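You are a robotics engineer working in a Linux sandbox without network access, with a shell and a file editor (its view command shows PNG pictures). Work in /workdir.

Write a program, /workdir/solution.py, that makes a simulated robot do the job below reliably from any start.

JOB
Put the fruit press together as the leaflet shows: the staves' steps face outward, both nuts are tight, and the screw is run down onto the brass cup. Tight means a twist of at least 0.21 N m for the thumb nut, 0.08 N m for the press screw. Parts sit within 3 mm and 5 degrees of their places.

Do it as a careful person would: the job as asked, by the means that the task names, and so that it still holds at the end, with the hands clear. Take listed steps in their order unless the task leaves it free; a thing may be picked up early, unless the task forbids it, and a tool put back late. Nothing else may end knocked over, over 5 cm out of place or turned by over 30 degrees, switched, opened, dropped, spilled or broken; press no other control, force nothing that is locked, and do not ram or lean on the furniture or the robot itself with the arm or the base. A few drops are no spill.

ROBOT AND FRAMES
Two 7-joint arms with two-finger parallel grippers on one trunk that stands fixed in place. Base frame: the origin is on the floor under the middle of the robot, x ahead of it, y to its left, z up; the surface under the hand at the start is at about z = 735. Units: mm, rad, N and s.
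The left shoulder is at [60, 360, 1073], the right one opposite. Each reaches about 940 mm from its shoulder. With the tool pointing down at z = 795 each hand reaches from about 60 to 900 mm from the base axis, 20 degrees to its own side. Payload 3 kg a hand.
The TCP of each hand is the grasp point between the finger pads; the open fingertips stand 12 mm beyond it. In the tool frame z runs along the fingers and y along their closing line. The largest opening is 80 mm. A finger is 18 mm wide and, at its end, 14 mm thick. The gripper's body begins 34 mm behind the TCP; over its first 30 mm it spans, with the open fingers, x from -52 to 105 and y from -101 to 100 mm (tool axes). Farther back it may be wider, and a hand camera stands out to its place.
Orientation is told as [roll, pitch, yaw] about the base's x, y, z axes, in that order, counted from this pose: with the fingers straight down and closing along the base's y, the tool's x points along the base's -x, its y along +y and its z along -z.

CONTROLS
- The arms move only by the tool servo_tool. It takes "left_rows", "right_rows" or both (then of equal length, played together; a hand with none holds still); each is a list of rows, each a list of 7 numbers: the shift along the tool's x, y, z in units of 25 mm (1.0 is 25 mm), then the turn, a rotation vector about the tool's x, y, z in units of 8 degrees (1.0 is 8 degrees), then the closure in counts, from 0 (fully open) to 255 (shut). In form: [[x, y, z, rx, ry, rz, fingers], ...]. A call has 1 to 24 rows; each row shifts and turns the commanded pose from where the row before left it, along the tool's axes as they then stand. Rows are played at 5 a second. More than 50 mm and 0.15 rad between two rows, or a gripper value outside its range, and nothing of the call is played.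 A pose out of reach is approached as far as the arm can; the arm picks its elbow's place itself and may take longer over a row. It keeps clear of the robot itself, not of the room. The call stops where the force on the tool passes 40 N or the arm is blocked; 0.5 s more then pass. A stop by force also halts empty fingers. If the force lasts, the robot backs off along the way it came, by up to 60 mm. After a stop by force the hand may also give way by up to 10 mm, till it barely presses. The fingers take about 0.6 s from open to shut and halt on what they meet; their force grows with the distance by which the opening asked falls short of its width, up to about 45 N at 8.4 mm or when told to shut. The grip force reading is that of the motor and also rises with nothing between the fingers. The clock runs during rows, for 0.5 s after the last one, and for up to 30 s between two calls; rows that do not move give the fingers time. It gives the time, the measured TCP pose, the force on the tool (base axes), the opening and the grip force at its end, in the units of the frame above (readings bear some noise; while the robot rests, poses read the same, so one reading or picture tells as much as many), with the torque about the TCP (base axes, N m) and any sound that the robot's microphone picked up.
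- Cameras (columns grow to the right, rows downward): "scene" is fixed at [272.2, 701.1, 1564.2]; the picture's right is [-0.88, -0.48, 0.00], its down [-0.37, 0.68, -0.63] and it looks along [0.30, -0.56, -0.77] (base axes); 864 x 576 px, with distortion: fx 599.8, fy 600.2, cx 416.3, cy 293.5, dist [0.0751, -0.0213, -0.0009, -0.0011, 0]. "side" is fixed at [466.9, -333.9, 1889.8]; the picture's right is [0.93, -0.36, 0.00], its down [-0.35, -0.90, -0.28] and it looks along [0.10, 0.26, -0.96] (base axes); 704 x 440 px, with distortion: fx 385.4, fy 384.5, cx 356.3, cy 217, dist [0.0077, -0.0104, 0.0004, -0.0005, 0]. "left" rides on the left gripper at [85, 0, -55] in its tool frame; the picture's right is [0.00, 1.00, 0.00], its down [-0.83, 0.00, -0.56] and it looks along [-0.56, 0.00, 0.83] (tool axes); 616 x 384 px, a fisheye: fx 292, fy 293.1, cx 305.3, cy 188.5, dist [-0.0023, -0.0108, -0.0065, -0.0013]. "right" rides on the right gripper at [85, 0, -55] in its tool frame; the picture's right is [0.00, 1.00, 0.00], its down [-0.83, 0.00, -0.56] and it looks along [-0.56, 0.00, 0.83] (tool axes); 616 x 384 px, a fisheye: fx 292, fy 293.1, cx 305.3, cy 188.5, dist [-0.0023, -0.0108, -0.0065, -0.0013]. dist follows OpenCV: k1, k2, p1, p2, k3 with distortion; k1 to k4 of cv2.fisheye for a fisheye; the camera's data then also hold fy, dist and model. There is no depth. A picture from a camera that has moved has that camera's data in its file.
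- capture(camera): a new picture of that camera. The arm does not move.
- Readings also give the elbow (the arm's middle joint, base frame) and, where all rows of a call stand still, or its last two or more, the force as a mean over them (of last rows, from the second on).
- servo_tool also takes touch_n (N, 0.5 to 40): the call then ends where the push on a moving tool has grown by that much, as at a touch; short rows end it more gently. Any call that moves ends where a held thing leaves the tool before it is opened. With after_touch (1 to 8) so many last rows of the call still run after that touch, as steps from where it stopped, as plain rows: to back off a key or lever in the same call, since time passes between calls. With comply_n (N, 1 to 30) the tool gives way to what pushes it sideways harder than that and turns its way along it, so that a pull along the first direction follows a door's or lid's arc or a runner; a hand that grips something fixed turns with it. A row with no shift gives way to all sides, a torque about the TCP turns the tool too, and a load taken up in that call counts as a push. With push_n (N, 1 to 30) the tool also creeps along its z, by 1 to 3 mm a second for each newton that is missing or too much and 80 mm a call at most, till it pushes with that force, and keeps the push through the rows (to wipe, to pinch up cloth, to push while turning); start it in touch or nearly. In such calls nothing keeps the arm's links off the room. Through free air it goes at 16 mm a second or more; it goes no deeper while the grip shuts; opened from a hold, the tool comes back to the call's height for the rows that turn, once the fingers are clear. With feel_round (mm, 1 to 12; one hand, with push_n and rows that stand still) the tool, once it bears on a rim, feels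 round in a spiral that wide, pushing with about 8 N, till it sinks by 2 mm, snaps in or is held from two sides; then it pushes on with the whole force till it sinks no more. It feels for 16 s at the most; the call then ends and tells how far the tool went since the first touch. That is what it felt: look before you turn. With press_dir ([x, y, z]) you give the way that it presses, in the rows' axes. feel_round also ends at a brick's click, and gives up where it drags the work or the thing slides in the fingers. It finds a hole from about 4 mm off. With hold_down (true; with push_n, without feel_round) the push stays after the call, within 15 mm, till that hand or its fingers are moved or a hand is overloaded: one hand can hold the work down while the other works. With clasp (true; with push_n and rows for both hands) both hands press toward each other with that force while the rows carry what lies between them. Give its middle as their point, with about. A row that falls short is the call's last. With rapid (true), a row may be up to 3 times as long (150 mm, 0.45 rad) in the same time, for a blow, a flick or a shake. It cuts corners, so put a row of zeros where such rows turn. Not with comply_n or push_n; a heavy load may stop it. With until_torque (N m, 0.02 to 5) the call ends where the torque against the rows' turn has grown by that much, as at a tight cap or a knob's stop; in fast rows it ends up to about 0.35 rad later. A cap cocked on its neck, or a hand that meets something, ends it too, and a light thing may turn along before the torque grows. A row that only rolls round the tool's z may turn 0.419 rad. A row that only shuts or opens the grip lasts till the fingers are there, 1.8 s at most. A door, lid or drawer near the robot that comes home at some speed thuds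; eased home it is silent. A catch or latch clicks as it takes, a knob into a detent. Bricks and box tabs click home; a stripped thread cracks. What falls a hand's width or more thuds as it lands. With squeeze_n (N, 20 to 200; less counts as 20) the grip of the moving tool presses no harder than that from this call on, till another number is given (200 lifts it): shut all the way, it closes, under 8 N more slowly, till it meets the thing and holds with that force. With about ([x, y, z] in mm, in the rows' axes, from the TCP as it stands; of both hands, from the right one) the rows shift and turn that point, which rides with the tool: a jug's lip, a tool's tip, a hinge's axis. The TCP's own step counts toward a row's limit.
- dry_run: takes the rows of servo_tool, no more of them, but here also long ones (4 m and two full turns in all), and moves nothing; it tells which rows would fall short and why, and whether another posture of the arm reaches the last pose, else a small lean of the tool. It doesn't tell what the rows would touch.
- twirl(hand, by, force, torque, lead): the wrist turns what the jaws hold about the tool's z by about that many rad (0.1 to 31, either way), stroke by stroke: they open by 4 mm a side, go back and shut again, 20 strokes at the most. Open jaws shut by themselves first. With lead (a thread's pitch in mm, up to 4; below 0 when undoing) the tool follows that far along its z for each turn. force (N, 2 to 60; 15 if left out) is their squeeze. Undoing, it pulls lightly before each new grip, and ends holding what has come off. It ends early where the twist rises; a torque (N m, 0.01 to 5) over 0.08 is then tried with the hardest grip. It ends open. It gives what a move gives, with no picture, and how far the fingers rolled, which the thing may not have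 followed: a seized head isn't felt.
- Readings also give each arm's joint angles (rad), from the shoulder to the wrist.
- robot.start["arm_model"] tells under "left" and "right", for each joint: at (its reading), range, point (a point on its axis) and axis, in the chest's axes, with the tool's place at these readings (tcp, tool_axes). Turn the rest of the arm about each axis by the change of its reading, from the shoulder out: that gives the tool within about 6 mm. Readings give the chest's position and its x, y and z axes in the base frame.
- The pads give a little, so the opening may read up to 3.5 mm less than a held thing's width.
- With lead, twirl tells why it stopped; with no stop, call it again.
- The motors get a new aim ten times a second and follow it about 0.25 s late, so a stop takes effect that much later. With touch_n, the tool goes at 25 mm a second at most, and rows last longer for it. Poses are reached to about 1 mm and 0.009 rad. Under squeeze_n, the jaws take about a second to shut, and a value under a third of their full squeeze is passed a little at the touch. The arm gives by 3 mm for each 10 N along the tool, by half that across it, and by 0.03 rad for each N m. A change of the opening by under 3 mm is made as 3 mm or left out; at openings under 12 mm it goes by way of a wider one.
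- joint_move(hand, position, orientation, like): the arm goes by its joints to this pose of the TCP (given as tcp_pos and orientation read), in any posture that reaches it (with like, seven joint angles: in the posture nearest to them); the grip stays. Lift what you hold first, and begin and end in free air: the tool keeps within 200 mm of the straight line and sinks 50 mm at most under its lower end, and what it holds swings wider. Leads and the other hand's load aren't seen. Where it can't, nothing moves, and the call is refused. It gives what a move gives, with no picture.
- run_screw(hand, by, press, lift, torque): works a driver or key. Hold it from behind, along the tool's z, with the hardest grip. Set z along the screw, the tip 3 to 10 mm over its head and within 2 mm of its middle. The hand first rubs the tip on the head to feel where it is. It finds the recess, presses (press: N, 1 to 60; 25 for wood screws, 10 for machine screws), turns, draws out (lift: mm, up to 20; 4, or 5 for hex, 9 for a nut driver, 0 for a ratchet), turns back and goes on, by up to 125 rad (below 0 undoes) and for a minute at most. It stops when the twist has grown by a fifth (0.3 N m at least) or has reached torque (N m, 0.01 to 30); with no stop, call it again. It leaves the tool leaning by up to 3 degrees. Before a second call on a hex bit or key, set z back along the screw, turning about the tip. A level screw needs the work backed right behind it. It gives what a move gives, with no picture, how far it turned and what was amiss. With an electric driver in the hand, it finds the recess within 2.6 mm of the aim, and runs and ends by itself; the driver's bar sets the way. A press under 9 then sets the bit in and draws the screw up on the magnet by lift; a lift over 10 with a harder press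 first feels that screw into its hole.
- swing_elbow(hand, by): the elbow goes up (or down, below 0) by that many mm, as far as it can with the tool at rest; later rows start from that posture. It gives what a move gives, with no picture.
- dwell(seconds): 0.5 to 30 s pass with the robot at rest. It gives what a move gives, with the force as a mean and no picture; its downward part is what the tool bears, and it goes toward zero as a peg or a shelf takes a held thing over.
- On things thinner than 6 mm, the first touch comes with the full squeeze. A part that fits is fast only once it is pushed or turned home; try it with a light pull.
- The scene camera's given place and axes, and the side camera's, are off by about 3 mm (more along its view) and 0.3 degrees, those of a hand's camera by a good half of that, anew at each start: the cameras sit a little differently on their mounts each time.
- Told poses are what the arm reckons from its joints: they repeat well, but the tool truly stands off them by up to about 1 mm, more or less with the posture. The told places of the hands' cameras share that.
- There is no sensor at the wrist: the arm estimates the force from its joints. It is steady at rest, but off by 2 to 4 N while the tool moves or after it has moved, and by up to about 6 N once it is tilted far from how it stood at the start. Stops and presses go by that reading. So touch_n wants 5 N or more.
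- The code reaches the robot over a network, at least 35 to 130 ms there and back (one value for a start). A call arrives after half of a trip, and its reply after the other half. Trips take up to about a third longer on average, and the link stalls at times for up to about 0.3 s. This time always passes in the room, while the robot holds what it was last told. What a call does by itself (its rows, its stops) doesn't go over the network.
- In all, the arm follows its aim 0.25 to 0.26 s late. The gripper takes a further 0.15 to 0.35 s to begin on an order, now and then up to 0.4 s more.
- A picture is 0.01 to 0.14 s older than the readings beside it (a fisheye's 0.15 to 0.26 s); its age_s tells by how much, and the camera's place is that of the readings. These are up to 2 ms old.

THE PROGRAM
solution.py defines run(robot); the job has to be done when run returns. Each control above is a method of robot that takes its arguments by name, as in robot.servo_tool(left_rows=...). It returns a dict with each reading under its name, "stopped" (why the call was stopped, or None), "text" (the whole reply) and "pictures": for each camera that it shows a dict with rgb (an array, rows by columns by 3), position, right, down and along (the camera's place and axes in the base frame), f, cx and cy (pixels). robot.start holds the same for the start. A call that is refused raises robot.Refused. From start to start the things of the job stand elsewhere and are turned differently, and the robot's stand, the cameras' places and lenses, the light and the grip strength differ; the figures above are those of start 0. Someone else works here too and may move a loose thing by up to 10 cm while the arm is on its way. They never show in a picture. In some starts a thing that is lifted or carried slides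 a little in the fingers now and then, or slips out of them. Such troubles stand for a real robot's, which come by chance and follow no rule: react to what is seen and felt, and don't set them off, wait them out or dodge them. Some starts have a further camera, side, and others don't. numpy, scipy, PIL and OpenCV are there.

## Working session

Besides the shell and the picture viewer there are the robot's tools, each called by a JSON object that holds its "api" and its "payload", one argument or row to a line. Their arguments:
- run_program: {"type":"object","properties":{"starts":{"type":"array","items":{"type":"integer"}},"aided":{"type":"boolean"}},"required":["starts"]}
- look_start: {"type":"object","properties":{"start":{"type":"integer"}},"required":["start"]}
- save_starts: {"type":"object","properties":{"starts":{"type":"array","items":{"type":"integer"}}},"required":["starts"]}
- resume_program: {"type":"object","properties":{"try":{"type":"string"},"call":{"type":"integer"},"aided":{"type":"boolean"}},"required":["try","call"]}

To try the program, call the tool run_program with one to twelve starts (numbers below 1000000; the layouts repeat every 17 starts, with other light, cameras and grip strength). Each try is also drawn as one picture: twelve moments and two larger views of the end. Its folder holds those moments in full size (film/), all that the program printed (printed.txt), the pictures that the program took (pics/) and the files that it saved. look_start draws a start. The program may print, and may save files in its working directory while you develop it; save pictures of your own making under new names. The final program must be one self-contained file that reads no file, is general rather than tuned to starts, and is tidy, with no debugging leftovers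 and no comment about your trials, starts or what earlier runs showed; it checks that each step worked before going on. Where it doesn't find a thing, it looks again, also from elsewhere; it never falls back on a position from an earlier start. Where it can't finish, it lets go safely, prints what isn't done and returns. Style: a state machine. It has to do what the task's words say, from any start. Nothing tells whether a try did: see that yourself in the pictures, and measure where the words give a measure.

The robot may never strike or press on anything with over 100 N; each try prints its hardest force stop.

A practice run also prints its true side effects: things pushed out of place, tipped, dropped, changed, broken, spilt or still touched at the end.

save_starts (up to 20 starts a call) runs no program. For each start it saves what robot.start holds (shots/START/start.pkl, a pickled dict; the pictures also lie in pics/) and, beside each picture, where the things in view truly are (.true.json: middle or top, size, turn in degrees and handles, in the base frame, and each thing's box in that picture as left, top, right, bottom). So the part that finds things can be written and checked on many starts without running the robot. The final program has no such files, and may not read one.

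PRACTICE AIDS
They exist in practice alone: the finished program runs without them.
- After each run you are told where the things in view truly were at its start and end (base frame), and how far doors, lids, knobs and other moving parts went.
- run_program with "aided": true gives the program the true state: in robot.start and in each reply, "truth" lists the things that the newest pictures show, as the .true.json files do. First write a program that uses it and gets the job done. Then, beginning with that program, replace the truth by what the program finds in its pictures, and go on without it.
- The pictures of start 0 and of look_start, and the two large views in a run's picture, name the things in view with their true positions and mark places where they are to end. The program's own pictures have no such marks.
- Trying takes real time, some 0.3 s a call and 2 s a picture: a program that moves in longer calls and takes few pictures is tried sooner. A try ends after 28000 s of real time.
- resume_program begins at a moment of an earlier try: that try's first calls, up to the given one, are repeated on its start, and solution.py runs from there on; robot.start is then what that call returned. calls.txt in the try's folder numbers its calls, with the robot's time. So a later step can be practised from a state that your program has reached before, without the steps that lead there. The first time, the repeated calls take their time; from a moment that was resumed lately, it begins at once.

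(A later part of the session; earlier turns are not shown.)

```bash
cd /workdir; ls; ls src dev runs | head -120; wc -l src/*
```

```text
build.sh
dev
log.txt
out
pics
runs
shots
solution.py
src
start0
dev:
a0.txt
a1.txt
b1.py
c1.py
c2.py
c3.py
c4.py
c5.py
c6.py
cal.pkl
cal0.pkl
cam.py
col.py
cp1.py
d1.py
data.py
dbg.py
dv.py
e1.py
e2.py
e3.py
e4.py
e5.py
e6.py
e7.py
e8.py
ed1.py
ed10.py
ed11.py
ed12.py
ed2.py
ed3.py
ed4.py
ed5.py
ed6.py
ed7.py
ed8.py
ed9.py
el.py
el2.py
ev.py
f1.py
f2.py
f3.py
f4.py
f5.py
fa.py
fa2.py
fit.py
fit2.py
fitdim.py
found.pkl
found0.pkl
found1.pkl
h0.txt
h0_old.txt
h1.txt
h1_old.txt
hb.py
hb2.py
hg.py
hg2.py
hunt_all.py
hunted0.pkl
hunted1.pkl
ik.py
k1.py
k2.py
k3.py
l1.py
leaf.py
lean.py
lg.sh
list.py
m0r.npy
mm.py
mont.py
mot.py
n1.py
o1.py
only_staves.py
only_top.py
p1.py
p2.py
p3.py
p4.py
p5.py
p6.py
r0.txt
r1.txt
raw.py
resume.py
rs.py
s1.py
sc.py
sol.py
src_020
src_022
src_026
src_027
src_030
src_036
src_pre_rescue
sub.py
t.py
t1.py
t2.py
t5.py
t_beam.py
t_drop.py
t_meet.py
t_scatter.py
tab.py
tt.py
tt2.py
tt3.py
tt4.py
tt5.py
tz.sh
   273 src/1_geometry.py
   106 src/2_shapes.py
   220 src/3_vision.py
   286 src/4_survey.py
   367 src/5_arms.py
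   280 src/6_plans.py
   693 src/7_machine.py
  2225 total
```

```bash
cd /workdir; cat src/7_machine*
```

```text
# ---------------------------------------------------------------- the state machine

class State(Enum):
    SURVEY = auto()         # look the table over
    CALIBRATE = auto()      # fit each hand's camera on the base
    CHOOSE = auto()         # plan the next move
    REACH = auto()          # go above the part and measure it
    GRASP = auto()
    CARRY = auto()
    ALIGN = auto()          # measure the part in the fingers and the place that takes it
    DRAG = auto()           # out of a corner, a fallen part that the fingers can't get round
    OFFER = auto()          # hold out a part that had fallen over to the other hand
    TAKE_OVER = auto()
    LAY_DOWN = auto()       # in the open, a fallen part that can't be handed over as it is held
    INSERT = auto()
    TIGHTEN = auto()        # a nut
    DRIVE = auto()          # the screw
    RELEASE = auto()
    CHECK = auto()          # that the part sits in its place
    RECOVER = auto()        # after a step that did not work
    SEARCH = auto()         # for a thing that is not where it was
    EXAMINE = auto()        # a fallen part, from close by
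    INSPECT = auto()        # the finished press
    SET_DOWN = auto()       # what is still held when the job can't be finished
    GIVE_UP = auto()
    DONE = auto()


LAST_RESORTS = {State.INSPECT: State.DONE, State.SET_DOWN: State.GIVE_UP, State.GIVE_UP: State.DONE}
INVENTORY = {"base": 1, "leaflet": 1, "rack": 1, "screw": 1, "beam": 1, "wide hoop": 1,
             "narrow hoop": 1, "plate": 1, "cup": 1, "nut": 2}
HOLDERS = {"stave": "rack", "screw": "block"}
LOOKOUTS = [(660, 140, 1110, 10), (440, 140, 1130, 15),     # x, sideways, z and tilt
            (440, -140, 1130, 15), (660, -140, 1110, 10)]
SEEN = 0.25             # the least match that counts as seeing a thing
SURE = 0.45             # a match that needs no wider search
CLOSE = 0.35            # the least rating that bears a fallen part out from close by
STANDOFF = 160.0        # from where a hand goes straight in to take a part from the other one
NUT_PITCH = 1.25
SCREW_PITCH = 4.0
TIGHT = 0.3             # N m, aimed at for the nuts and the screw
NUT_TWIST = 0.25        # N m, the least that will do where the fingers slide on a nut's ribs


class Assembly:
    def __init__(self, robot):
        self.robot = robot
        readings = dict(robot.start)
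        self.arms = [Arm(robot, side, readings) for side in ("left", "right")]
        self.things = []        # all that stands on the table
        self.fitted = []        # the parts that are in their places
        self.started = None     # a nut or the screw that sits on its thread
        self.overview = []
        self.table = None       # its bounds
        self.plan = None
        self.onward = None      # the other hand's plan, while the two hands meet
        self.lost = None
        self.scans = 0
        self.searches = 0       # for the thing that is lost
        self.setbacks = 0       # since the last part was fitted
        self.failures = Counter()

    def run(self, state=State.SURVEY):
        while state is not State.DONE:
            try:
                state = getattr(self, state.name.lower())()
            except (Setback, self.robot.Refused) as trouble:
                print(f"{state.name}: {trouble}")
                self.setbacks += 1
                retry = State.RECOVER if self.plan else State.SURVEY
                state = LAST_RESORTS.get(state, retry if self.setbacks < 12 else State.SET_DOWN)

    # What is known

    def named(self, name):
        return [thing for thing in self.things if thing.name == name]

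    def room(self):
        return Room(self.things)

    def around(self, thing, reach):
        """The bounds of the table within that reach of the thing."""
        middle = thing.middle[:2, 3, None].clip(*self.table.T[..., None])
        return (middle + (-reach, reach)).clip(*self.table.T[..., None])

    def open_steps(self):
        """The leaflet's steps that are still to do, each with its free seats."""
        steps = []
        for step in STEPS:
            taken = [part.pose for part in self.fitted if part.name == step.name]
            seats = [seat for seat in step.seats if not any(
                apart(self.named(step.host)[0].pose @ seat, pose) < 15 for pose in taken)]
            if seats:
                steps.append(replace(step, seats=seats))
        return steps

    def penalty(self, arm, grip):
        busy = self.plan.arm if self.plan else self.arms[0]
        return 3 * self.failures[arm, grip.kind or grip] + 1.5 * (arm is not busy)

    def blame(self, plan):
        self.failures[plan.arm, plan.grip.kind or plan.grip] += 1

    def locate(self, thing, views, spread, sigma=None, guesses=None):
        """Measure a thing from each guess at its pose, and keep the best if it is seen there.

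        Returns the match.
        """
        before = thing.pose
        others = [other for other in self.things if other is not thing]
        rated = []
        for thing.pose in guesses or [before]:
            rated.append((measure(thing, views, spread, others, sigma), thing.pose))
        match, pose = max(rated, key=first)
        thing.pose = pose if match >= SEEN else before
        for part in self.fitted if thing.name == "base" else []:
            part.pose = thing.pose @ inv(before) @ part.pose
        return match

    def locate_standing(self, thing, views, reach):
        """Measure a thing that stands within that reach of where it is thought to be."""
        if thing.strayed:
            return self.locate(thing, views, (3, 3, 3, 3, 3, 3), (1.5, 1.5, 1.5, 1, 1, 1))
        turns = {"stave": (0, 180), "nut": (0, 10, -10)}.get(thing.name, [0])
        reach = min(reach, 3) if thing.name == "stave" else reach
        return self.locate(thing, views, (reach, reach, 0, 0, 0, 6 if thing.shape.period else 0),
                           guesses=[thing.pose @ frame(yaw=turn) for turn in turns])

    def find(self, chart, name, count):
        shape = FULL_RACK if name == "rack" else SHAPES[name]
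        turns = np.arange(-60, 61, 2) if name == "leaflet" else None
        for thing in chart.find(name, self.things, count, shape, turns):
            thing.shape = SHAPES[name]
            self.things.append(thing)
            if name == "rack":
                self.things += [Thing("stave", SHAPES["stave"], thing.pose @ slot) for slot in SLOTS]
            if name == "screw":
                self.things.append(Thing("block", SHAPES["block"], thing.pose))

    def make_way(self, arm=None):
        for other in self.arms:
            if other is not arm:
                other.park(self.room())

    def lose(self, thing):
        self.lost, self.searches = thing, 0
        return Setback(f"the {thing.name} is not where it was")

    # Getting ready

    def scan(self):
        """Views of the whole table; each further round is taken from other places."""
        stage = self.scans % 3
        self.scans += 1
        back, aside = 35 * stage, 15 * stage * (-1) ** stage
        views = []
        for x, y, z, tilt in LOOKOUTS:
            move_together(self.arms, [hand_frame(x - back, y + 290 * arm.sign, z, aside, tilt)
                                      for arm in self.arms])
            views += [arm.look() for arm in self.arms]
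        return views

    def survey(self):
        self.overview += self.scan()
        for arm in self.arms:
            calibrate(arm.mount, [view for view in self.overview if view.mount is arm.mount])
        chart = Chart(self.overview)
        self.table = chart.table()
        for arm, edge in zip(self.arms, self.table[1, ::-1]):
            arm.rest[1, 3] = arm.sign * np.clip(arm.sign * edge, 440, 560)
        for name, count in INVENTORY.items():
            if len(self.named(name)) < count:
                self.find(chart, name, count - len(self.named(name)))
        missing = [name for name, count in INVENTORY.items() if len(self.named(name)) < count]
        if not missing:
            return State.CALIBRATE
        print("Not seen:", ", ".join(missing))
        return State.SURVEY if self.scans < 3 else State.GIVE_UP

    def calibrate(self):
        base, = self.named("base")
        for arm in reversed(self.arms):
            self.make_way(arm)
            views = [view for view in self.overview if view.mount is arm.mount]
            for turn, opening in ((-75 * arm.sign, 50), (75 * arm.sign, 28)):
                arm.opening = opening
                lookout = arm.facing(base.pose) @ frame(-90, yaw=turn) @ hand_frame(-60, 0, 253)
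                views.append(arm.look_from(lookout, self.room()))
            calibrate(arm.mount, views, base)
        for thing in self.things[1:]:
            self.locate_standing(thing, self.overview, 8 if thing.name == "block" else 3)
        return State.CHOOSE

    # Fitting a part

    def choose(self):
        steps = self.open_steps()
        if not steps:
            return State.INSPECT
        step = steps[0]
        host, = self.named(step.host)
        parts = [part for part in self.named(step.name) if part not in self.fitted]
        if self.started:
            parts = [self.started]
            seat = min(step.seats, key=lambda seat: apart(host.pose @ seat, self.started.pose))
            step = replace(step, seats=[seat], grips=[grip for grip in step.grips if grip.upright])
        fallen = [part for part in parts if lean(part.pose) > 25]
        standing = [part for part in parts if part not in fallen]
        in_the_way = any(apart(part.middle, host.pose) < 115 for part in fallen)
        plan = None
        if standing:
            plan = (self.plan_rescue(fallen, HARD if in_the_way else EASY)
                    or make_plan(step, standing, host, self.things, self.arms, self.penalty))
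        if not self.started and (not plan or plan.grip.cost >= POOR):
            plan = self.plan_rescue(parts, HARD) or plan
        if not plan:
            print(f"No hand can bring the {step.name} to its place")
            return State.GIVE_UP
        self.plan = plan
        return State.REACH

    def reach(self):
        plan, arm, part = self.plan, self.plan.arm, self.plan.part
        self.make_way(arm)
        arm.opening = plan.step.opening
        pick = part.pose @ plan.grip.approach
        arm.travel(shifted(pick, 45 * UP), self.room())
        if self.locate_standing(part, [arm.look()], 6) < SEEN:
            raise self.lose(part)
        if plan.host is not TABLETOP and not plan.step.thread and plan.fulfilled():
            return State.CHECK
        if differ(pick, part.pose @ plan.grip.approach, 5, 20):
            raise Setback(f"the {part.name} stands otherwise than planned")
        if self.setbacks < 4 and not arm.can_carry(pick, plan.target @ plan.grip.approach):
            arm.park(self.room())
            raise Setback(f"the {arm.side} arm would fall short with the {part.name}")
        return State.DRAG if plan.dragging else State.GRASP

    def grasp(self):
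        plan, arm, part = self.plan, self.plan.arm, self.plan.part
        pick = part.pose @ plan.grip.approach
        left = arm.lower(pick, touch=8)
        if self.locate_standing(part, [arm.look()], 3) < SEEN:
            raise self.lose(part)
        if left > 4 or differ(pick, part.pose @ plan.grip.approach, 4, 20):
            raise Setback(f"the fingers did not get round the {part.name}")
        arm.grip(0)
        if abs(arm.opening - plan.step.width) > 4:
            raise Setback(f"the fingers did not close on the {part.name}")
        self.things.remove(part)
        plan.take_up()
        if plan.passing:
            self.draw_out()
            plan.seat = part.pose = self.held_pose()
            part.strayed = True
        return self.screwing() if part is self.started else State.CARRY

    def turn_back(self):
        self.plan = self.plan.reversed(self.room(), self.table)

    def seated_pose(self):
        """The tool's pose once the part that it holds is in its seat."""
        return self.plan.target @ self.plan.grip.pose @ inv(self.plan.arm.load.pose)

    def held_pose(self):
        return self.plan.arm.pose @ self.plan.arm.load.pose @ inv(self.plan.grip.pose)

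    def carry(self):
        arm = self.plan.arm
        arm.move(shifted(arm.pose, 24 * UP), step=8)
        arm.check_load()
        arm.travel(shifted(self.seated_pose(), (self.plan.step.depth + 8) * UP), self.room())
        if self.plan.host is TABLETOP and self.plan.part.strayed:
            return State.OFFER if self.plan.passing else State.LAY_DOWN
        return State.ALIGN

    def align(self):
        """Two views, so that the part in the fingers is seen against two backgrounds."""
        plan, arm, load = self.plan, self.plan.arm, self.plan.arm.load
        views, before = [arm.look()], load.pose
        arm.travel(shifted(arm.pose @ frame(8, 8), plan.step.aside * plan.target[:3, 1]), self.room())
        views.append(arm.look())
        spread, sigma = (3, 0.5, 3, 1, 3, 1), (1.5, 0.3, 1, 0.6, 1.5, 0.6)
        match = self.locate(load, views, spread, sigma)
        if match < SURE:
            near = load.pose
            slides = itertools.product((0, -6, 6), (0, -6, 6), (0, -6, 6, -12, 12))
            slid = self.locate(load, views, spread, sigma,
                               [before @ frame(x, 0, z, pitch=turn) for x, z, turn in slides])
            match, load.pose = (slid, load.pose) if slid > match + 0.1 else (match, near)
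        moved = norm(untwist(inv(before) @ load.pose)) > 5
        fingers = finger_points(plan.step.width + 4)
        blocked = moved and arm.cost(self.seated_pose(), fingers, self.room()) == math.inf
        if plan.putting_back:
            load.pose = before if blocked else load.pose
            return State.INSERT
        if match < SEEN:
            raise Setback(f"the {load.name} is not seen in the fingers")
        if self.locate(plan.host, views, (2, 2, 1, 0, 0, 2), (0.8, 0.8, 0.5, 0, 0, 0.5)) < SEEN:
            raise self.lose(plan.host)
        if blocked:
            self.turn_back()
        if blocked or moved and not (plan.tries and match >= SURE):
            raise Setback(f"the {load.name} has slid in the fingers")
        return State.INSERT

    def insert(self):
        plan, arm, step = self.plan, self.plan.arm, self.plan.step
        goal, depth = shifted(self.seated_pose(), step.thread * UP), step.depth - step.thread
        if arm.lower(shifted(goal, (depth + 4) * UP), touch=10) < 3:
            if 2 < arm.lower(goal, touch=6, beyond=4) < depth + 4:
                arm.press([arm.pose] * 2, 8, feel_round=3)
                arm.check_load()
        short = arm.pose[2, 3] - goal[2, 3] > step.settles
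        if short and (plan.host is not TABLETOP or plan.tries < 2):
            raise Setback(f"the {step.name} did not go in")
        if step.thread:
            self.started = plan.part
        return self.screwing() if step.thread and plan.grip.upright else State.RELEASE
< truncated lines 320-365 >
...g for thing in self.things if thing is not plan.part] + [hand]
        onward = make_plan(step, [part], *self.named(step.host), things, [taker], self.penalty)
        part.pose = inv(hand.pose) @ part.pose
        return onward

    def plan_rescue(self, parts, limit):
        """The easiest way, under that cost, to pick up one of the parts for the other hand.

        Failing that, one that at least brings it to a better place.
        """
        best = None
        for part, arm in itertools.product((p for p in parts if p.name in HOLDS), self.arms):
            room = Room([thing for thing in self.things if thing is not part])
            rescue = Rescue(part, arm, room, self.table)
            for cost, plan in itertools.chain(rescue.pickups(), rescue.drags() if limit > EASY else []):
                if cost < limit:
                    cost += self.penalty(arm, plan.grip)
                    cost += 25 if plan.passing and not self.plan_onward(plan) else 0
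                if cost < limit:
                    limit, best = cost, plan
        return best

    def drag(self):
        plan, arm, part = self.plan, self.plan.arm, self.plan.part
        if abs(arm.lower(part.pose @ plan.grip.pose, touch=6, beyond=6)) > 5:
            raise Setback(f"the fingertips did not come down on the {part.name}")
        start = shifted(arm.pose, -2.5 * UP)
        end = shifted(start, (plan.seat - part.pose)[:3, 3] * (1, 1, 0))
        arm.play([start] * 2 + straight(start, end, 6) + [end], touch_n=20)
        part.pose, part.strayed = shifted(part.pose, (arm.pose - start)[:3, 3] * (1, 1, 0)), True
        raise Setback(f"the {part.name} had to be dragged out of a corner")

    def draw_out(self):
        """Pull the part out from under the base's tray, if it lies partly there."""
        arm, (base,) = self.plan.arm, self.named("base")
        points = apply(inv(base.pose) @ arm.pose, surface(arm.load.solids(), 8))
        under = 122 - norm(points[points[:, 2] < 30, :2], axis=1).min(initial=122)
        if under > 0:
            outward = (arm.pose - base.pose)[:3, 3] * (1, 1, 0)
            arm.move(shifted(arm.pose, 2 * UP + 1.2 * under * unit(outward)), 5, touch_n=8)

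    def offer(self):
        giver, onward = self.plan.arm, self.plan_onward(self.plan)
        if not onward:
            self.turn_back()
            raise Setback(f"the other hand can't take the {giver.load.name}")
        self.make_way()
        self.onward, taker, part = onward, onward.arm, onward.part
        in_hand = giver.load.pose @ part.pose
        giver.swing(meeting(giver, in_hand @ onward.grip.pose))
        part.pose = giver.pose @ in_hand
        taker.grip(onward.step.opening)
        taker.swing(part.pose @ onward.grip.pose @ frame(z=-STANDOFF))
        return State.TAKE_OVER

    def take_over(self):
        plan, onward = self.plan, self.onward
        giver, taker, part = plan.arm, onward.arm, onward.part
        expected, views = part.pose, []
        for short in (frame(-10, 12, -75), frame(z=-45)):
            if taker.move(expected @ onward.grip.pose @ short, 20):
                raise Setback(f"the {taker.side} arm was stopped on its way")
            views.append(taker.look())
        giver.check_load()
        fingers = [Thing("fingers", finger_shape(giver.opening), giver.pose)]
        identify(part, lookalikes(part), views, fingers, (7, 7, 7, 7, 7, 7))
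        if identify(part, lookalikes(part), views, fingers, (4, 4, 4, 3, 3, 3)) < SEEN:
            raise Setback(f"the {part.name} is not seen in the other hand")
        if differ(expected @ onward.grip.pose, part.pose @ onward.grip.pose, 10, 20):
            pick = plan.seat @ plan.grip.pose
            plan.grip = replace(plan.grip, pose=inv(part.pose) @ giver.pose)
            plan.seat = plan.part.pose = pick @ inv(plan.grip.pose)
            plan.take_up()
            raise Setback(f"the {part.name} is held otherwise than thought")
        if taker.move(part.pose @ onward.grip.pose, 5, touch_n=8):
            raise Setback(f"the fingers did not get round the {part.name}")
        taker.grip(0)
        if abs(taker.opening - onward.step.width) > 4:
            taker.grip(onward.step.opening)
            raise Setback(f"the fingers did not close on the {part.name}")
        self.plan, giver.load = onward, None
        onward.take_up()
        part.pose = frame(*plan.part.pose[:2, 3], TABLE, heading(onward.target))
        giver.grip(plan.step.opening)
        self.withdraw()
        return State.CARRY

    def withdraw(self):
        """End a meeting of the hands; the empty one leaves first."""
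        for arm in sorted(self.arms, key=lambda arm: bool(arm.load)) if self.onward else []:
            if not arm.load:
                arm.move(arm.pose @ frame(z=-STANDOFF), 16)
            arm.swing(arm.rest)
        self.onward = None

    def lay_down(self):
        self.plan.arm.lower(self.seated_pose(), touch=6, beyond=25)
        self.let_go()
        return self.look_again(State.EXAMINE)

    # Threads

    def screwing(self):
        return State.TIGHTEN if self.plan.part.name == "nut" else State.DRIVE

    def wring(self, free, enough):
        """Turn on in small steps till the twist, less that of the free wrist, is enough.

        Returns the twist that two readings bear out, or a single one that is twice as much.
        """
        twists = [0.0, 0.0]
        while len(twists) < 26 and self.plan.arm.wound > -150 and twists[-2] < enough:
            twist_now = self.plan.arm.feel_twist(1.6) - free
            twists = sorted(twists + [twist_now] * (2 if twist_now > 0.6 else 1))
        return twists[-2]

    def tight(self, twist_reached):
        print(f"The {self.plan.part.name} is tight: {twist_reached:.2f} N m")
        self.started = None
        return State.RELEASE

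    def tighten(self):
        arm = self.plan.arm
        for _ in range(6):
            if not arm.call("twirl", hand=arm.side, by=31, lead=NUT_PITCH, torque=TIGHT):
                continue
            arm.opening = self.plan.step.opening
            if arm.wound < -90:
                arm.play(arm.rolls(-90, 20))
            free = np.mean([arm.feel_twist(1.6) for _ in range(5)][1:])
            arm.grip(0)
            reached = self.wring(free, 1.5 * TIGHT)
            if reached > NUT_TWIST:
                return self.tight(reached)
        raise Setback("the nut does not come tight")

    def drive(self):
        """Half a turn at a time; the fingers go back over the top of the bar."""
        plan, arm = self.plan, self.plan.arm
        hold = hand_frame(*arm.pose[:3, 3], heading(arm.pose @ FINGERS_DOWN))
        bottom = self.seated_pose()[2, 3]
        free = [arm.feel_twist(5)]
        for _ in range(18):
            while arm.wound > -80:
                near = hold[2, 3] - bottom < 4.5
                stopped = arm.press(arm.rolls(min(arm.wound + 90, 96 if near else 200),
                                              4 if near else 15), 4, until_torque=0.25)
                reached = self.wring(np.median(free), TIGHT) if stopped else 0
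                if reached >= TIGHT:
                    return self.tight(reached)
            free.append(arm.reading("ft_torque")[2])
            turned = (heading(hold @ inv(arm.pose)) + 20) % 360 - 20
            hold = shifted(hold @ frame(yaw=turned - 180), -SCREW_PITCH * turned / 360 * UP)
            arm.grip(plan.step.width + 10)
            arm.play([shifted(arm.pose, 24 * UP)] * 2)
            arm.play(arm.rolls(-180, 20))
            arm.lower(hold, touch=8)
            arm.grip(0)
            if abs(arm.opening - plan.step.width) > 4:
                break
        raise Setback("the screw does not come down onto the cup")

    # When something has gone wrong

    def recover(self):
        plan, arm = self.plan, self.plan.arm
        plan.tries += 1
        if arm.load and arm.opening < 3 and not self.started:
            plan.part.pose, arm.load = self.held_pose(), None
            self.lose(plan.part)
        if self.onward:
            self.blame(self.onward)
            self.withdraw()
        if arm.load and not self.started:
            if self.lost:
                return State.SEARCH
            if plan.tries > (1 if plan.passing else 3) and not plan.putting_back:
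                self.blame(plan)
                self.turn_back()
            return State.CARRY
        self.blame(plan)
        self.let_go()
        if self.lost:
            return State.SEARCH
        if self.started:
            return State.CHOOSE
        if plan.part.strayed:
            return self.look_again(State.EXAMINE)
        return State.CHOOSE if self.setbacks % 3 else self.look_again(State.SEARCH)

    def look_again(self, state):
        self.lost, self.searches = self.plan.part, 0
        return state

    def look_round(self, arm, centre):
        """A view from where the hand is, and three of the table about that pose."""
        views = [arm.look()]
        self.make_way(arm)
        if not arm.load:
            arm.opening = 80
        if arm.splayed:
            arm.park(self.room())
        for turn in (0, 60, -60):
            lookout = arm.facing(centre) @ frame(-60, yaw=turn) @ hand_frame(-40, 0, 280, 0, 10)
            views.append(arm.look_from(lookout, self.room()))
        return views

    def homes(self, name):
        """The free places that would hold a thing of that name upright, or nearly so."""
        poses = [host.pose @ seat for step in self.open_steps()[:1] if step.name == name
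                 for host in self.named(step.host) for seat in step.seats]
        if name == "stave":
            poses += [self.named("rack")[0].pose @ slot @ frame(pitch=pitch)
                      for slot in SLOTS for pitch in (0, 8, -8)]
            poses += [pose @ frame(yaw=180) for pose in poses]
        if name == "screw":
            poses += [self.named("block")[0].pose @ frame(yaw=yaw) for yaw in range(0, 180, 12)]
        return [pose for pose in poses if all(apart(pose, t.pose) > 9 for t in self.named(name))]

    def riders(self, thing):
        """The parts that move with the thing, each with its pose in the thing's frame."""
        parts = self.fitted if thing.name == "base" else [
            part for part in self.things if HOLDERS.get(part.name) == thing.name
            and part not in self.fitted and not part.strayed and apart(part.pose, thing.pose) < 100]
        return {part: inv(thing.pose) @ part.pose for part in parts}

    def spot(self, thing, views, region):
        """Find the thing in one of its homes or in the region; returns whether it was found."""
        before, riders = thing.pose, self.riders(thing)
        guesses = [] if thing.strayed else [before]
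        guesses += [pose for pose in self.homes(thing.name) if apart(pose, before) < 120]
        spread = (3, 3, 0, 0, 0, 6 if thing.shape.period else 0)
        if guesses and self.locate(thing, views, spread, guesses=guesses) > 0.35:
            thing.strayed = False
        else:
            others = [other for other in self.things if other is not thing and other not in riders]
            upright = [found.pose for found in Chart(views, region).find(thing.name, others)]
            if any(step.name == thing.name for step in STEPS) and thing not in self.fitted:
                thing.strayed = True
                seen = Hunt(thing, views, region, others).run(upright) > SEEN
            elif seen := bool(upright):
                turn = wrap(heading(upright[0]) - heading(before), thing.shape.period or 360)
                thing.pose = frame(*upright[0][:3, 3], heading(before) + turn)
            if not seen:
                thing.pose = before
                return False
        for rider, place in riders.items():
            rider.pose = thing.pose @ place
        return True

    def search(self):
        """Round the place where the thing was, and then over the whole table."""
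        thing = self.lost
        if thing in self.things:
            self.things.remove(thing)
        self.searches += 1
        if self.searches > 3:
            print(f"The {thing.name} is not seen")
            return State.SET_DOWN
        if self.searches == 1:
            views, region = self.look_round(self.plan.arm, thing.pose), self.around(thing, 220)
        else:
            self.make_way()
            views, region = self.scan(), self.table
        for holder in self.named(HOLDERS.get(thing.name)):
            if apart(holder.pose, thing.pose) < 120:
                self.spot(holder, views, region)
        if not self.spot(thing, views, region):
            return State.SEARCH
        self.things.append(thing)
        return State.EXAMINE if thing.strayed else self.found()

    def examine(self):
        """Close views from three sides bear the find out and tell which way up it lies."""
        part, room = self.lost, self.room()
        rounds = {arm: [arm.close_up(part.middle, turn, room) for turn in (-105, 0, 105)]
                  for arm in self.arms}
        arm = min(self.arms, key=lambda arm: sum(map(first, rounds[arm])))
        self.make_way(arm)
        arm.opening = 80
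        views = [arm.look_from(lookout, room) for _, lookout in rounds[arm]]
        others = [thing for thing in self.things if thing is not part]
        if Hunt(part, views, self.around(part, 90), others).run([part.pose]) < CLOSE:
            return State.SEARCH
        part.level_off()
        return self.found()

    def found(self):
        print(f"Found the {self.lost.name} again")
        self.lost = None
        return State.CARRY if self.plan.arm.load else State.CHOOSE

    # The end

    def inspect(self):
        """Look the parts over once more, but for the staves, which the hoops now hold and hide."""
        base, = self.named("base")
        arm = self.plan.arm
        views = self.look_round(arm, base.pose)
        self.make_way()
        self.locate_standing(base, views, 3)
        amiss = []
        for part in self.fitted[len(POCKETS):]:
            before = part.pose
            match = self.locate(part, views, (3, 3, 3, 0, 0, 0))
            if match >= SEEN and norm((part.pose - before)[:3, 3]) > 3:
                amiss.append(part.name)
        print("Out of place: " + ", ".join(amiss) if amiss else "The press is put together")
        return State.DONE

    def set_down(self):
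        self.withdraw()
        if self.plan and self.plan.arm.load and not self.started:
            self.turn_back()
            self.carry()
            self.plan.arm.lower(self.seated_pose(), touch=6, beyond=25)
        return State.GIVE_UP

    def give_up(self):
        fitted = Counter(part.name for part in self.fitted)
        print("Not done:", ", ".join(step.name for step in STEPS if fitted[step.name] < len(step.seats)))
        if self.plan:
            self.let_go()
        self.make_way()
        return State.DONE


def run(robot):
    Assembly(robot).run()
```

```bash
cd /workdir; sed -n 318,368p src/7_machine*; cat src/6_plans*
```

```text
            self.started = plan.part
        return self.screwing() if step.thread and plan.grip.upright else State.RELEASE

    def let_go(self):
        plan, arm = self.plan, self.plan.arm
        if arm.load:
            plan.part.pose, arm.load = self.held_pose(), None
            self.things.append(plan.part)
        arm.grip(plan.step.opening)
        top = arm.above(shifted(arm.pose, 45 * UP), self.room())
        start = shifted(arm.pose, 16 * UP)
        arm.play(straight(arm.pose, start, 8) + straight(start, top) + [top] * 2)

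    def release(self):
        self.let_go()
        if self.plan.host is not TABLETOP:
            return State.CHECK
        self.plan.part.pose = self.plan.seat
        return State.CHOOSE

    def check(self):
        plan, part = self.plan, self.plan.part
        above = plan.step.thread if self.started else 0
        pose = frame(*part.pose[:2, 3], plan.target[2, 3] + above, heading(part.pose))
        turns = {"nut": (0, 10, -10), "screw": range(-40, 41, 8)}.get(part.name, [0])
        if self.locate(part, [plan.arm.look()], (3, 3, 3, 2, 2, 5), (1, 1, 1, 1, 1, 2),
                       [pose @ frame(yaw=turn) for turn in turns]) < SEEN:
            raise self.lose(part)
        if not plan.fulfilled(above):
            self.started = part if plan.step.thread else None
            raise Setback(f"the {part.name} does not sit in its place")
        if not self.started:
            self.fitted.append(part)
            self.setbacks = 0
        return State.CHOOSE

    # A part that has fallen over

    def plan_onward(self, plan):
        """How the other hand would take the plan's part and fit it, or None.

        The pose of that plan's part is told in the tool frame of the hand that gives it.
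        """
        taker, = (arm for arm in self.arms if arm is not plan.arm)
        step = self.open_steps()[0]
        part = replace(plan.part, pose=frame(*taker.rest[:3, 3], taker.easy_yaw(taker.rest)))
        hand = Thing("hand", hand_shape(plan.step.width), part.pose @ plan.grip.pose)
        things = [thing for thing in self.things if thing is not plan.part] + [hand]
        onward = make_plan(step, [part], *self.named(step.host), things, [taker], self.penalty)
        part.pose = inv(hand.pose) @ part.pose
        return onward
# ---------------------------------------------------------------- the leaflet's steps

POOR = 30       # the cost of a grip that is used only if the part can't be got to a better place


@dataclass(eq=False)
class Grip:
    """A way to hold a part: the tool's pose in the part's frame."""
    pose: np.ndarray
    approach: np.ndarray    # the same before the fingers close and turn the part into line
    cost: float = 0.0
    kind: tuple = ()        # shared by grips that are likely to fail alike

    @property
    def upright(self):
        return self.pose[2, 2] < -0.999 and norm(self.pose[:2, 3]) < 0.1


def pinches(x, y, floor, yaw=0, tilts=(0, 10, -10, 20, -20, 30, -30), cost=0.0, weight=1.0, roll=0):
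    """Grips whose pads cover the point x, y and whose tips come down to the floor's height."""
    grips = []
    for tilt in tilts:
        height = floor + 6 * math.cos(math.radians(tilt)) + 9 * math.sin(math.radians(abs(tilt)))
        pads = hand_frame(x, y, height, yaw, tilt)
        grips.append(Grip(pads @ frame(z=-6), pads @ frame(roll=roll) @ frame(z=-6),
                          cost + weight * (tilt / 20) ** 2))
    return grips


def stave_grips():
    return [grip for yaw in (90, -90) for y in (0, -3.5, 3.5)
            for grip in pinches(-3, y, 83.5, yaw, (0, 10, -10, 20, -20, 30), abs(y) / 7)]


def hoop_grips(radius):
    """By a lug, the hand leaning outward."""
    grips = []
    for tilt in (0, 10, 20, 30, 38):
        x = radius + 2 + 9 * math.cos(math.radians(tilt)) + 6 * math.sin(math.radians(tilt))
        grips += pinches(x, 0, 2, 0, [tilt], 0, 0.5) + pinches(x, 0, 2, 180, [-tilt], 1, 0.5)
    return grips


def low_grips(highest):
    """For a low round part; those that are high, off its middle or askew serve in tight places."""
    return pinches(0, 0, 2, weight=3) + [
        grip for x, roll in ((0, 0), (-5, 0), (-5, 5), (-5, -5))
        for grip in pinches(x, 0, highest, 0, (0, 6, 12, 15, 22), 5 - x + 2 * abs(roll), roll=roll)]


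def beam_grips():
    """By its sides or by its bush; held far off its middle, it may sag in the fingers."""
    sides = [grip for x, cost in ((0, 0), (-25, 3), (25, 3), (50, POOR)) for roll in (0, 9, -9)
             for grip in pinches(x, 0, 7.5 if roll else 5, cost=cost + abs(roll) / 2, roll=roll)]
    return sides + [grip for yaw in range(15, 180, 15) for grip in pinches(0, 0, 17.5, yaw, cost=4)]


@dataclass
class Step:
    """One kind of part and where it goes."""
    name: str
    host: str           # the thing that takes it
    seats: list         # its poses in the host's frame
    depth: float        # how far above its seat it begins to go in
    width: float        # of the place where it is held
    grips: list
    thread: float = 0.0     # how much of that depth it is screwed down
    play: float = 16.0      # how much wider than the part the fingers open
    aside: float = 0.0      # how far it has to be moved aside to show the place that takes it
    settles: float = 2.0    # from how far above its seat it slides home by itself

    @property
    def opening(self):
        return self.width + self.play

    def __post_init__(self):
        room = Room([Thing(self.name, SHAPES[self.name], np.eye(4))])
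        self.grips = [grip for grip in self.grips
                      if room.gaps(apply(grip.approach, PALM), 8).min() > 5
                      and room.gaps((grip.pose @ CAMERA)[None, :3, 3], 40).min() > 36]


STEPS = [
    Step("stave", "base", POCKETS, 18, 8, stave_grips()),
    Step("wide hoop", "base", [frame(z=FLOOR, yaw=90)], 82, 9.8, hoop_grips(68.3)),
    Step("narrow hoop", "base", [frame(z=127, yaw=90)], 18, 9.8, hoop_grips(62.2)),
    Step("plate", "base", [frame(z=FLOOR)], 82, 27.2, pinches(0, 0, 53)),
    Step("cup", "plate", [frame(z=59.5)], 12.5, 35.6, low_grips(8)),
    Step("beam", "base", [frame(z=SHOULDER)], 32, 29.8, beam_grips(), aside=45, settles=25),
    Step("nut", "base", [frame(x, z=190) for x in (-POST, POST)], 14.5, 30.5, low_grips(8), 7.5),
    Step("screw", "beam", [frame(z=-32)], 58, 23.4, pinches(0, 0, 100, weight=20), 21),
]
TABLETOP = Thing("table", Shape([]), np.eye(4))


@dataclass
class Plan:
    """Which arm takes which part where, and how it holds it."""
    step: Step
    arm: Arm
    part: Thing
    grip: Grip
    host: Thing
    seat: np.ndarray    # the part's pose to be, in the host's frame
    passing: bool = False       # whether the part is only picked up for the other hand
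    dragging: bool = False      # whether it is only slid along, under the shut fingers
    tries: int = 0

    @property
    def target(self):
        return self.host.pose @ self.seat

    @property
    def putting_back(self):
        return self.host is TABLETOP and not self.passing

    def fulfilled(self, above=0.0):
        """Whether the part sits in its seat, or so far above it."""
        pose, period = self.part.pose, self.part.shape.period
        turn = wrap(heading(pose) - heading(self.target), period) if period else 0
        return (apart(pose, self.target) < 3 and abs(pose[2, 3] - self.target[2, 3] - above) < 3
                and lean(pose) < 5 and (abs(turn) < 4 or self.step.thread > 0))

    def take_up(self):
        """From now on the part is the arm's load."""
        shape = self.part.shape.moved(inv(self.grip.pose))
        self.arm.load = Thing(self.part.name, shape, np.eye(4), held=True)

    def reversed(self, room, table):
        """The plan that puts the part back where it stood; one that had fallen, in the open."""
        seat = self.clear_place(room, table) if self.part.strayed else self.part.pose
        step = Step(self.step.name, TABLETOP.name, [], 52, self.step.width, [], play=self.step.play)
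        return Plan(step, self.arm, self.part, self.grip, TABLETOP, seat)

    def clear_place(self, room, table):
        """A pose for the part, leaning as it did, just above a free spot that both hands reach."""
        points, fingers = surface(self.part.shape.solids, 8), finger_points(self.step.opening)
        bottom = at_height(self.part.middle, apply(self.part.pose, points)[:, 2].min())
        rated = []
        for x, y in itertools.product(*(np.arange(low + 75, high - 75, 30) for low, high in table)):
            far = math.hypot(x - self.arm.shoulder[0], abs(y) + abs(self.arm.shoulder[1]))
            effort = (max(0, far - 680) / 30) ** 2 - room.free(frame(x, y, TABLE + 10)) / 8
            for yaw in range(0, 360, 45) if far < 900 else []:
                seat = frame(x, y, TABLE + 12, yaw) @ inv(bottom) @ self.part.pose
                crowded = 25 - room.gaps(apply(seat, points) - 10 * UP, 25).min()
                rated.append((effort + crowded + self.arm.cost(seat @ self.grip.pose, fingers, room),
                              seat))
        return min(rated, key=first)[1]


def make_plan(step, parts, host, things, arms, penalty):
    """The easiest of the moves that bring all the parts to the step's seats, or None.

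    The penalty is a further cost for an arm and a grip.
    """
    turns = [frame(yaw=yaw) for yaw in np.arange(0, 360, SHAPES[step.name].period or 5)]
    fingers = finger_points(step.opening)
    options = list(itertools.product(arms, step.grips))
    picks, puts = [], []
    for part in parts:
        room = Room([thing for thing in things if thing is not part])
        picks.append([[arm.cost(part.pose @ turn @ grip.approach, fingers, room) for turn in turns]
                      for arm, grip in options])
    room = Room([thing for thing in things if [thing] != parts])
    for seat in step.seats:
        puts.append([[arm.cost(host.pose @ seat @ turn @ grip.pose, fingers, room)
                      for turn in turns] for arm, grip in options])
    total = (np.min(picks, axis=2)[:, None] + np.min(puts, axis=2)[None]
             + [grip.cost + penalty(arm, grip) for arm, grip in options])
    best = total.min(axis=2)
    i, j = min(zip(*linear_sum_assignment(np.minimum(best, 1000))), key=lambda pair: best[pair])
    if best[i, j] == math.inf:
        return None
    k = np.argmin(total[i, j])
    arm, grip = options[k]
    parts[i].pose = parts[i].pose @ turns[np.argmin(picks[i][k])]
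    return Plan(step, arm, parts[i], grip, host, step.seats[j] @ turns[np.argmin(puts[j][k])])


def all_round(width, *heights):
    return [(width, [frame(z=z, yaw=yaw) for yaw in range(0, 180, 10)]) for z in heights]


# Where a fallen part may be held, best first: its width there, and frames whose y runs across it.
HOLDS = {
    "stave": [(width, [frame(z=z, yaw=yaw)]) for z in (40, 25, 55, 10, 68, 78)
              for width, yaw in ((25.8, 0), (13.8, 90))],
    "plate": all_round(27.2, 30),
    "cup": all_round(35.6, 8.5),
    "beam": [(width, [frame(x, z=9, roll=roll) for x in (-off, off)]) for off in (32, 50, 70)
             for width, roll in ((29.8, 0), (18, 90))],
    "nut": all_round(30.5, 11),
    "screw": all_round(11.2, 62, 48, 34),
}
EASY, HARD = 10, 70     # the most that a rescue may cost while it can wait, and once it can't


class Rescue:
    """The ways in which an arm can get at a part that has fallen over or lies in a corner."""

    def __init__(self, part, arm, room, table):
        self.part, self.arm, self.room, self.table = part, arm, room, table

    def holds(self, skews=(0, 16, -16, 32, -32), tilts=(0, 12, -12, 25, -25, 38), backs=(5, 7.5, 10)):
        """The steps that pick the part up, with the fingers coming so far askew to it."""
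        part = self.part
        hands = [(hand_frame(yaw=yaw, tilt=tilt) @ frame(z=-back), (tilt / 20) ** 2 + (back - 5) / 2)
                 for yaw, tilt, back in itertools.product((0, 180), tilts, backs)]
        for rank, (width, places) in enumerate(HOLDS[part.name]):
            for place, skew in itertools.product(places, skews):
                (x, y, z), point = (part.pose @ place)[:3, 1], (part.pose @ place)[:3, 3]
                yaw, slope = np.degrees([math.atan2(-x, y), math.atan2(z, math.hypot(x, y))])
                if abs(slope) < 21:
                    level = inv(part.pose) @ frame(*point, yaw, roll=slope)
                    askew, angle = level @ frame(yaw=skew), math.radians(abs(skew))
                    sag = (apart(part.pose @ place, part.middle) / 33) ** 4
                    effort = rank / 3 + (slope / 8) ** 2 + abs(skew) / 6 + sag
                    grips = [Grip(level @ hand, askew @ hand, effort + cost, (part.name, rank, skew))
                             for hand, cost in hands]
                    play = 16 + width / math.cos(angle) + 18 * math.tan(angle) - width
                    yield Step(part.name, TABLETOP.name, [], 52, width, grips, play=play)

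    def rate(self, steps, pose):
        """The (cost, step, grip) triples for the part at that pose, the easiest first."""
        rated = []
        for step in steps:
            fingers = finger_points(step.opening)
            rated += [(self.arm.cost(pose @ grip.approach, fingers, self.room) + grip.cost, step, grip)
                      for grip in step.grips]
        return sorted(rated, key=first) or [(math.inf, None, None)]

    def pickups(self):
        """The (cost, plan) pairs that pick the part up for the other hand."""
        for cost, step, grip in self.rate(self.holds(), self.part.pose)[:40]:
            yield cost, Plan(step, self.arm, self.part, grip, TABLETOP, self.part.pose, passing=True)

    def ways_out(self):
        """The (cost, shift) pairs that slide the part to where it is easy to pick up."""
        part, holds = self.part, list(self.holds([0], (0, 25, -25), [10]))[:6]
        points = surface(part.solids(), 10) + 2 * UP
        for yaw in range(0, 360, 10) if self.rate(holds, part.pose)[0][0] > EASY else []:
            for length in range(40, 300, 40):
                way = length * frame(yaw=yaw)[:3, 0]
                edge = ((shifted(part.middle, way)[:2, 3, None] - self.table) * (1, -1)).min()
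                swept = points + np.linspace(0, way, length // 4)[:, None]
                rubbing = (self.room.depths(swept) > 0).any(axis=0).mean()
                if edge < 35 or rubbing > 0.4:
                    break
                then = self.rate(holds, shifted(part.pose, 0.8 * way))[0][0]
                if then < EASY:
                    risk = max(0, 80 - edge) / 10 + (points[:, 2].min() - TABLE) / 4
                    yield then + risk + 20 * rubbing + length / 100, way
                    break

    def fingertips(self):
        """The step that sets the tips of the shut fingers on the part."""
        part, grips = self.part, []
        points = surface(part.solids(), 4)
        places = [part.pose @ place for _, places in HOLDS[part.name] for place in places]
        for spot in {tuple(place[:2, 3].round()) for place in places}:
            top = points[norm(points[:, :2] - spot, axis=1) < 8, 2].max(initial=TABLE)
            for yaw, tilt in itertools.product(range(0, 360, 15), (0, 12, -12, 25, -25)):
                pose = hand_frame(*spot, top, yaw, tilt) @ frame(8 * np.sign(tilt), 0, -12)
                pose = inv(part.pose) @ pose
                grips.append(Grip(pose, pose, (tilt / 20) ** 2, (part.name, "drag", yaw // 45)))
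        return Step(part.name, TABLETOP.name, [], 0, 0, grips, play=0)

    def drags(self):
        """The (cost, plan) pairs that slide the part out of a corner."""
        part, fingers = self.part, finger_points(0)
        starts = [entry for entry in self.rate([self.fingertips()], part.pose) if entry[0] < HARD]
        ways = sorted(self.ways_out(), key=first)[:12] if starts else []
        for _, step, grip in starts[:16]:
            for effort, way in ways:
                worst = max(self.arm.cost(shifted(part.pose @ grip.pose, shift), fingers, self.room)
                            for shift in np.linspace(0, way, int(norm(way) / 12)))
                plan = Plan(step, self.arm, part, grip, TABLETOP, shifted(part.pose, way), dragging=True)
                yield EASY + effort + grip.cost + worst / 2, plan
```

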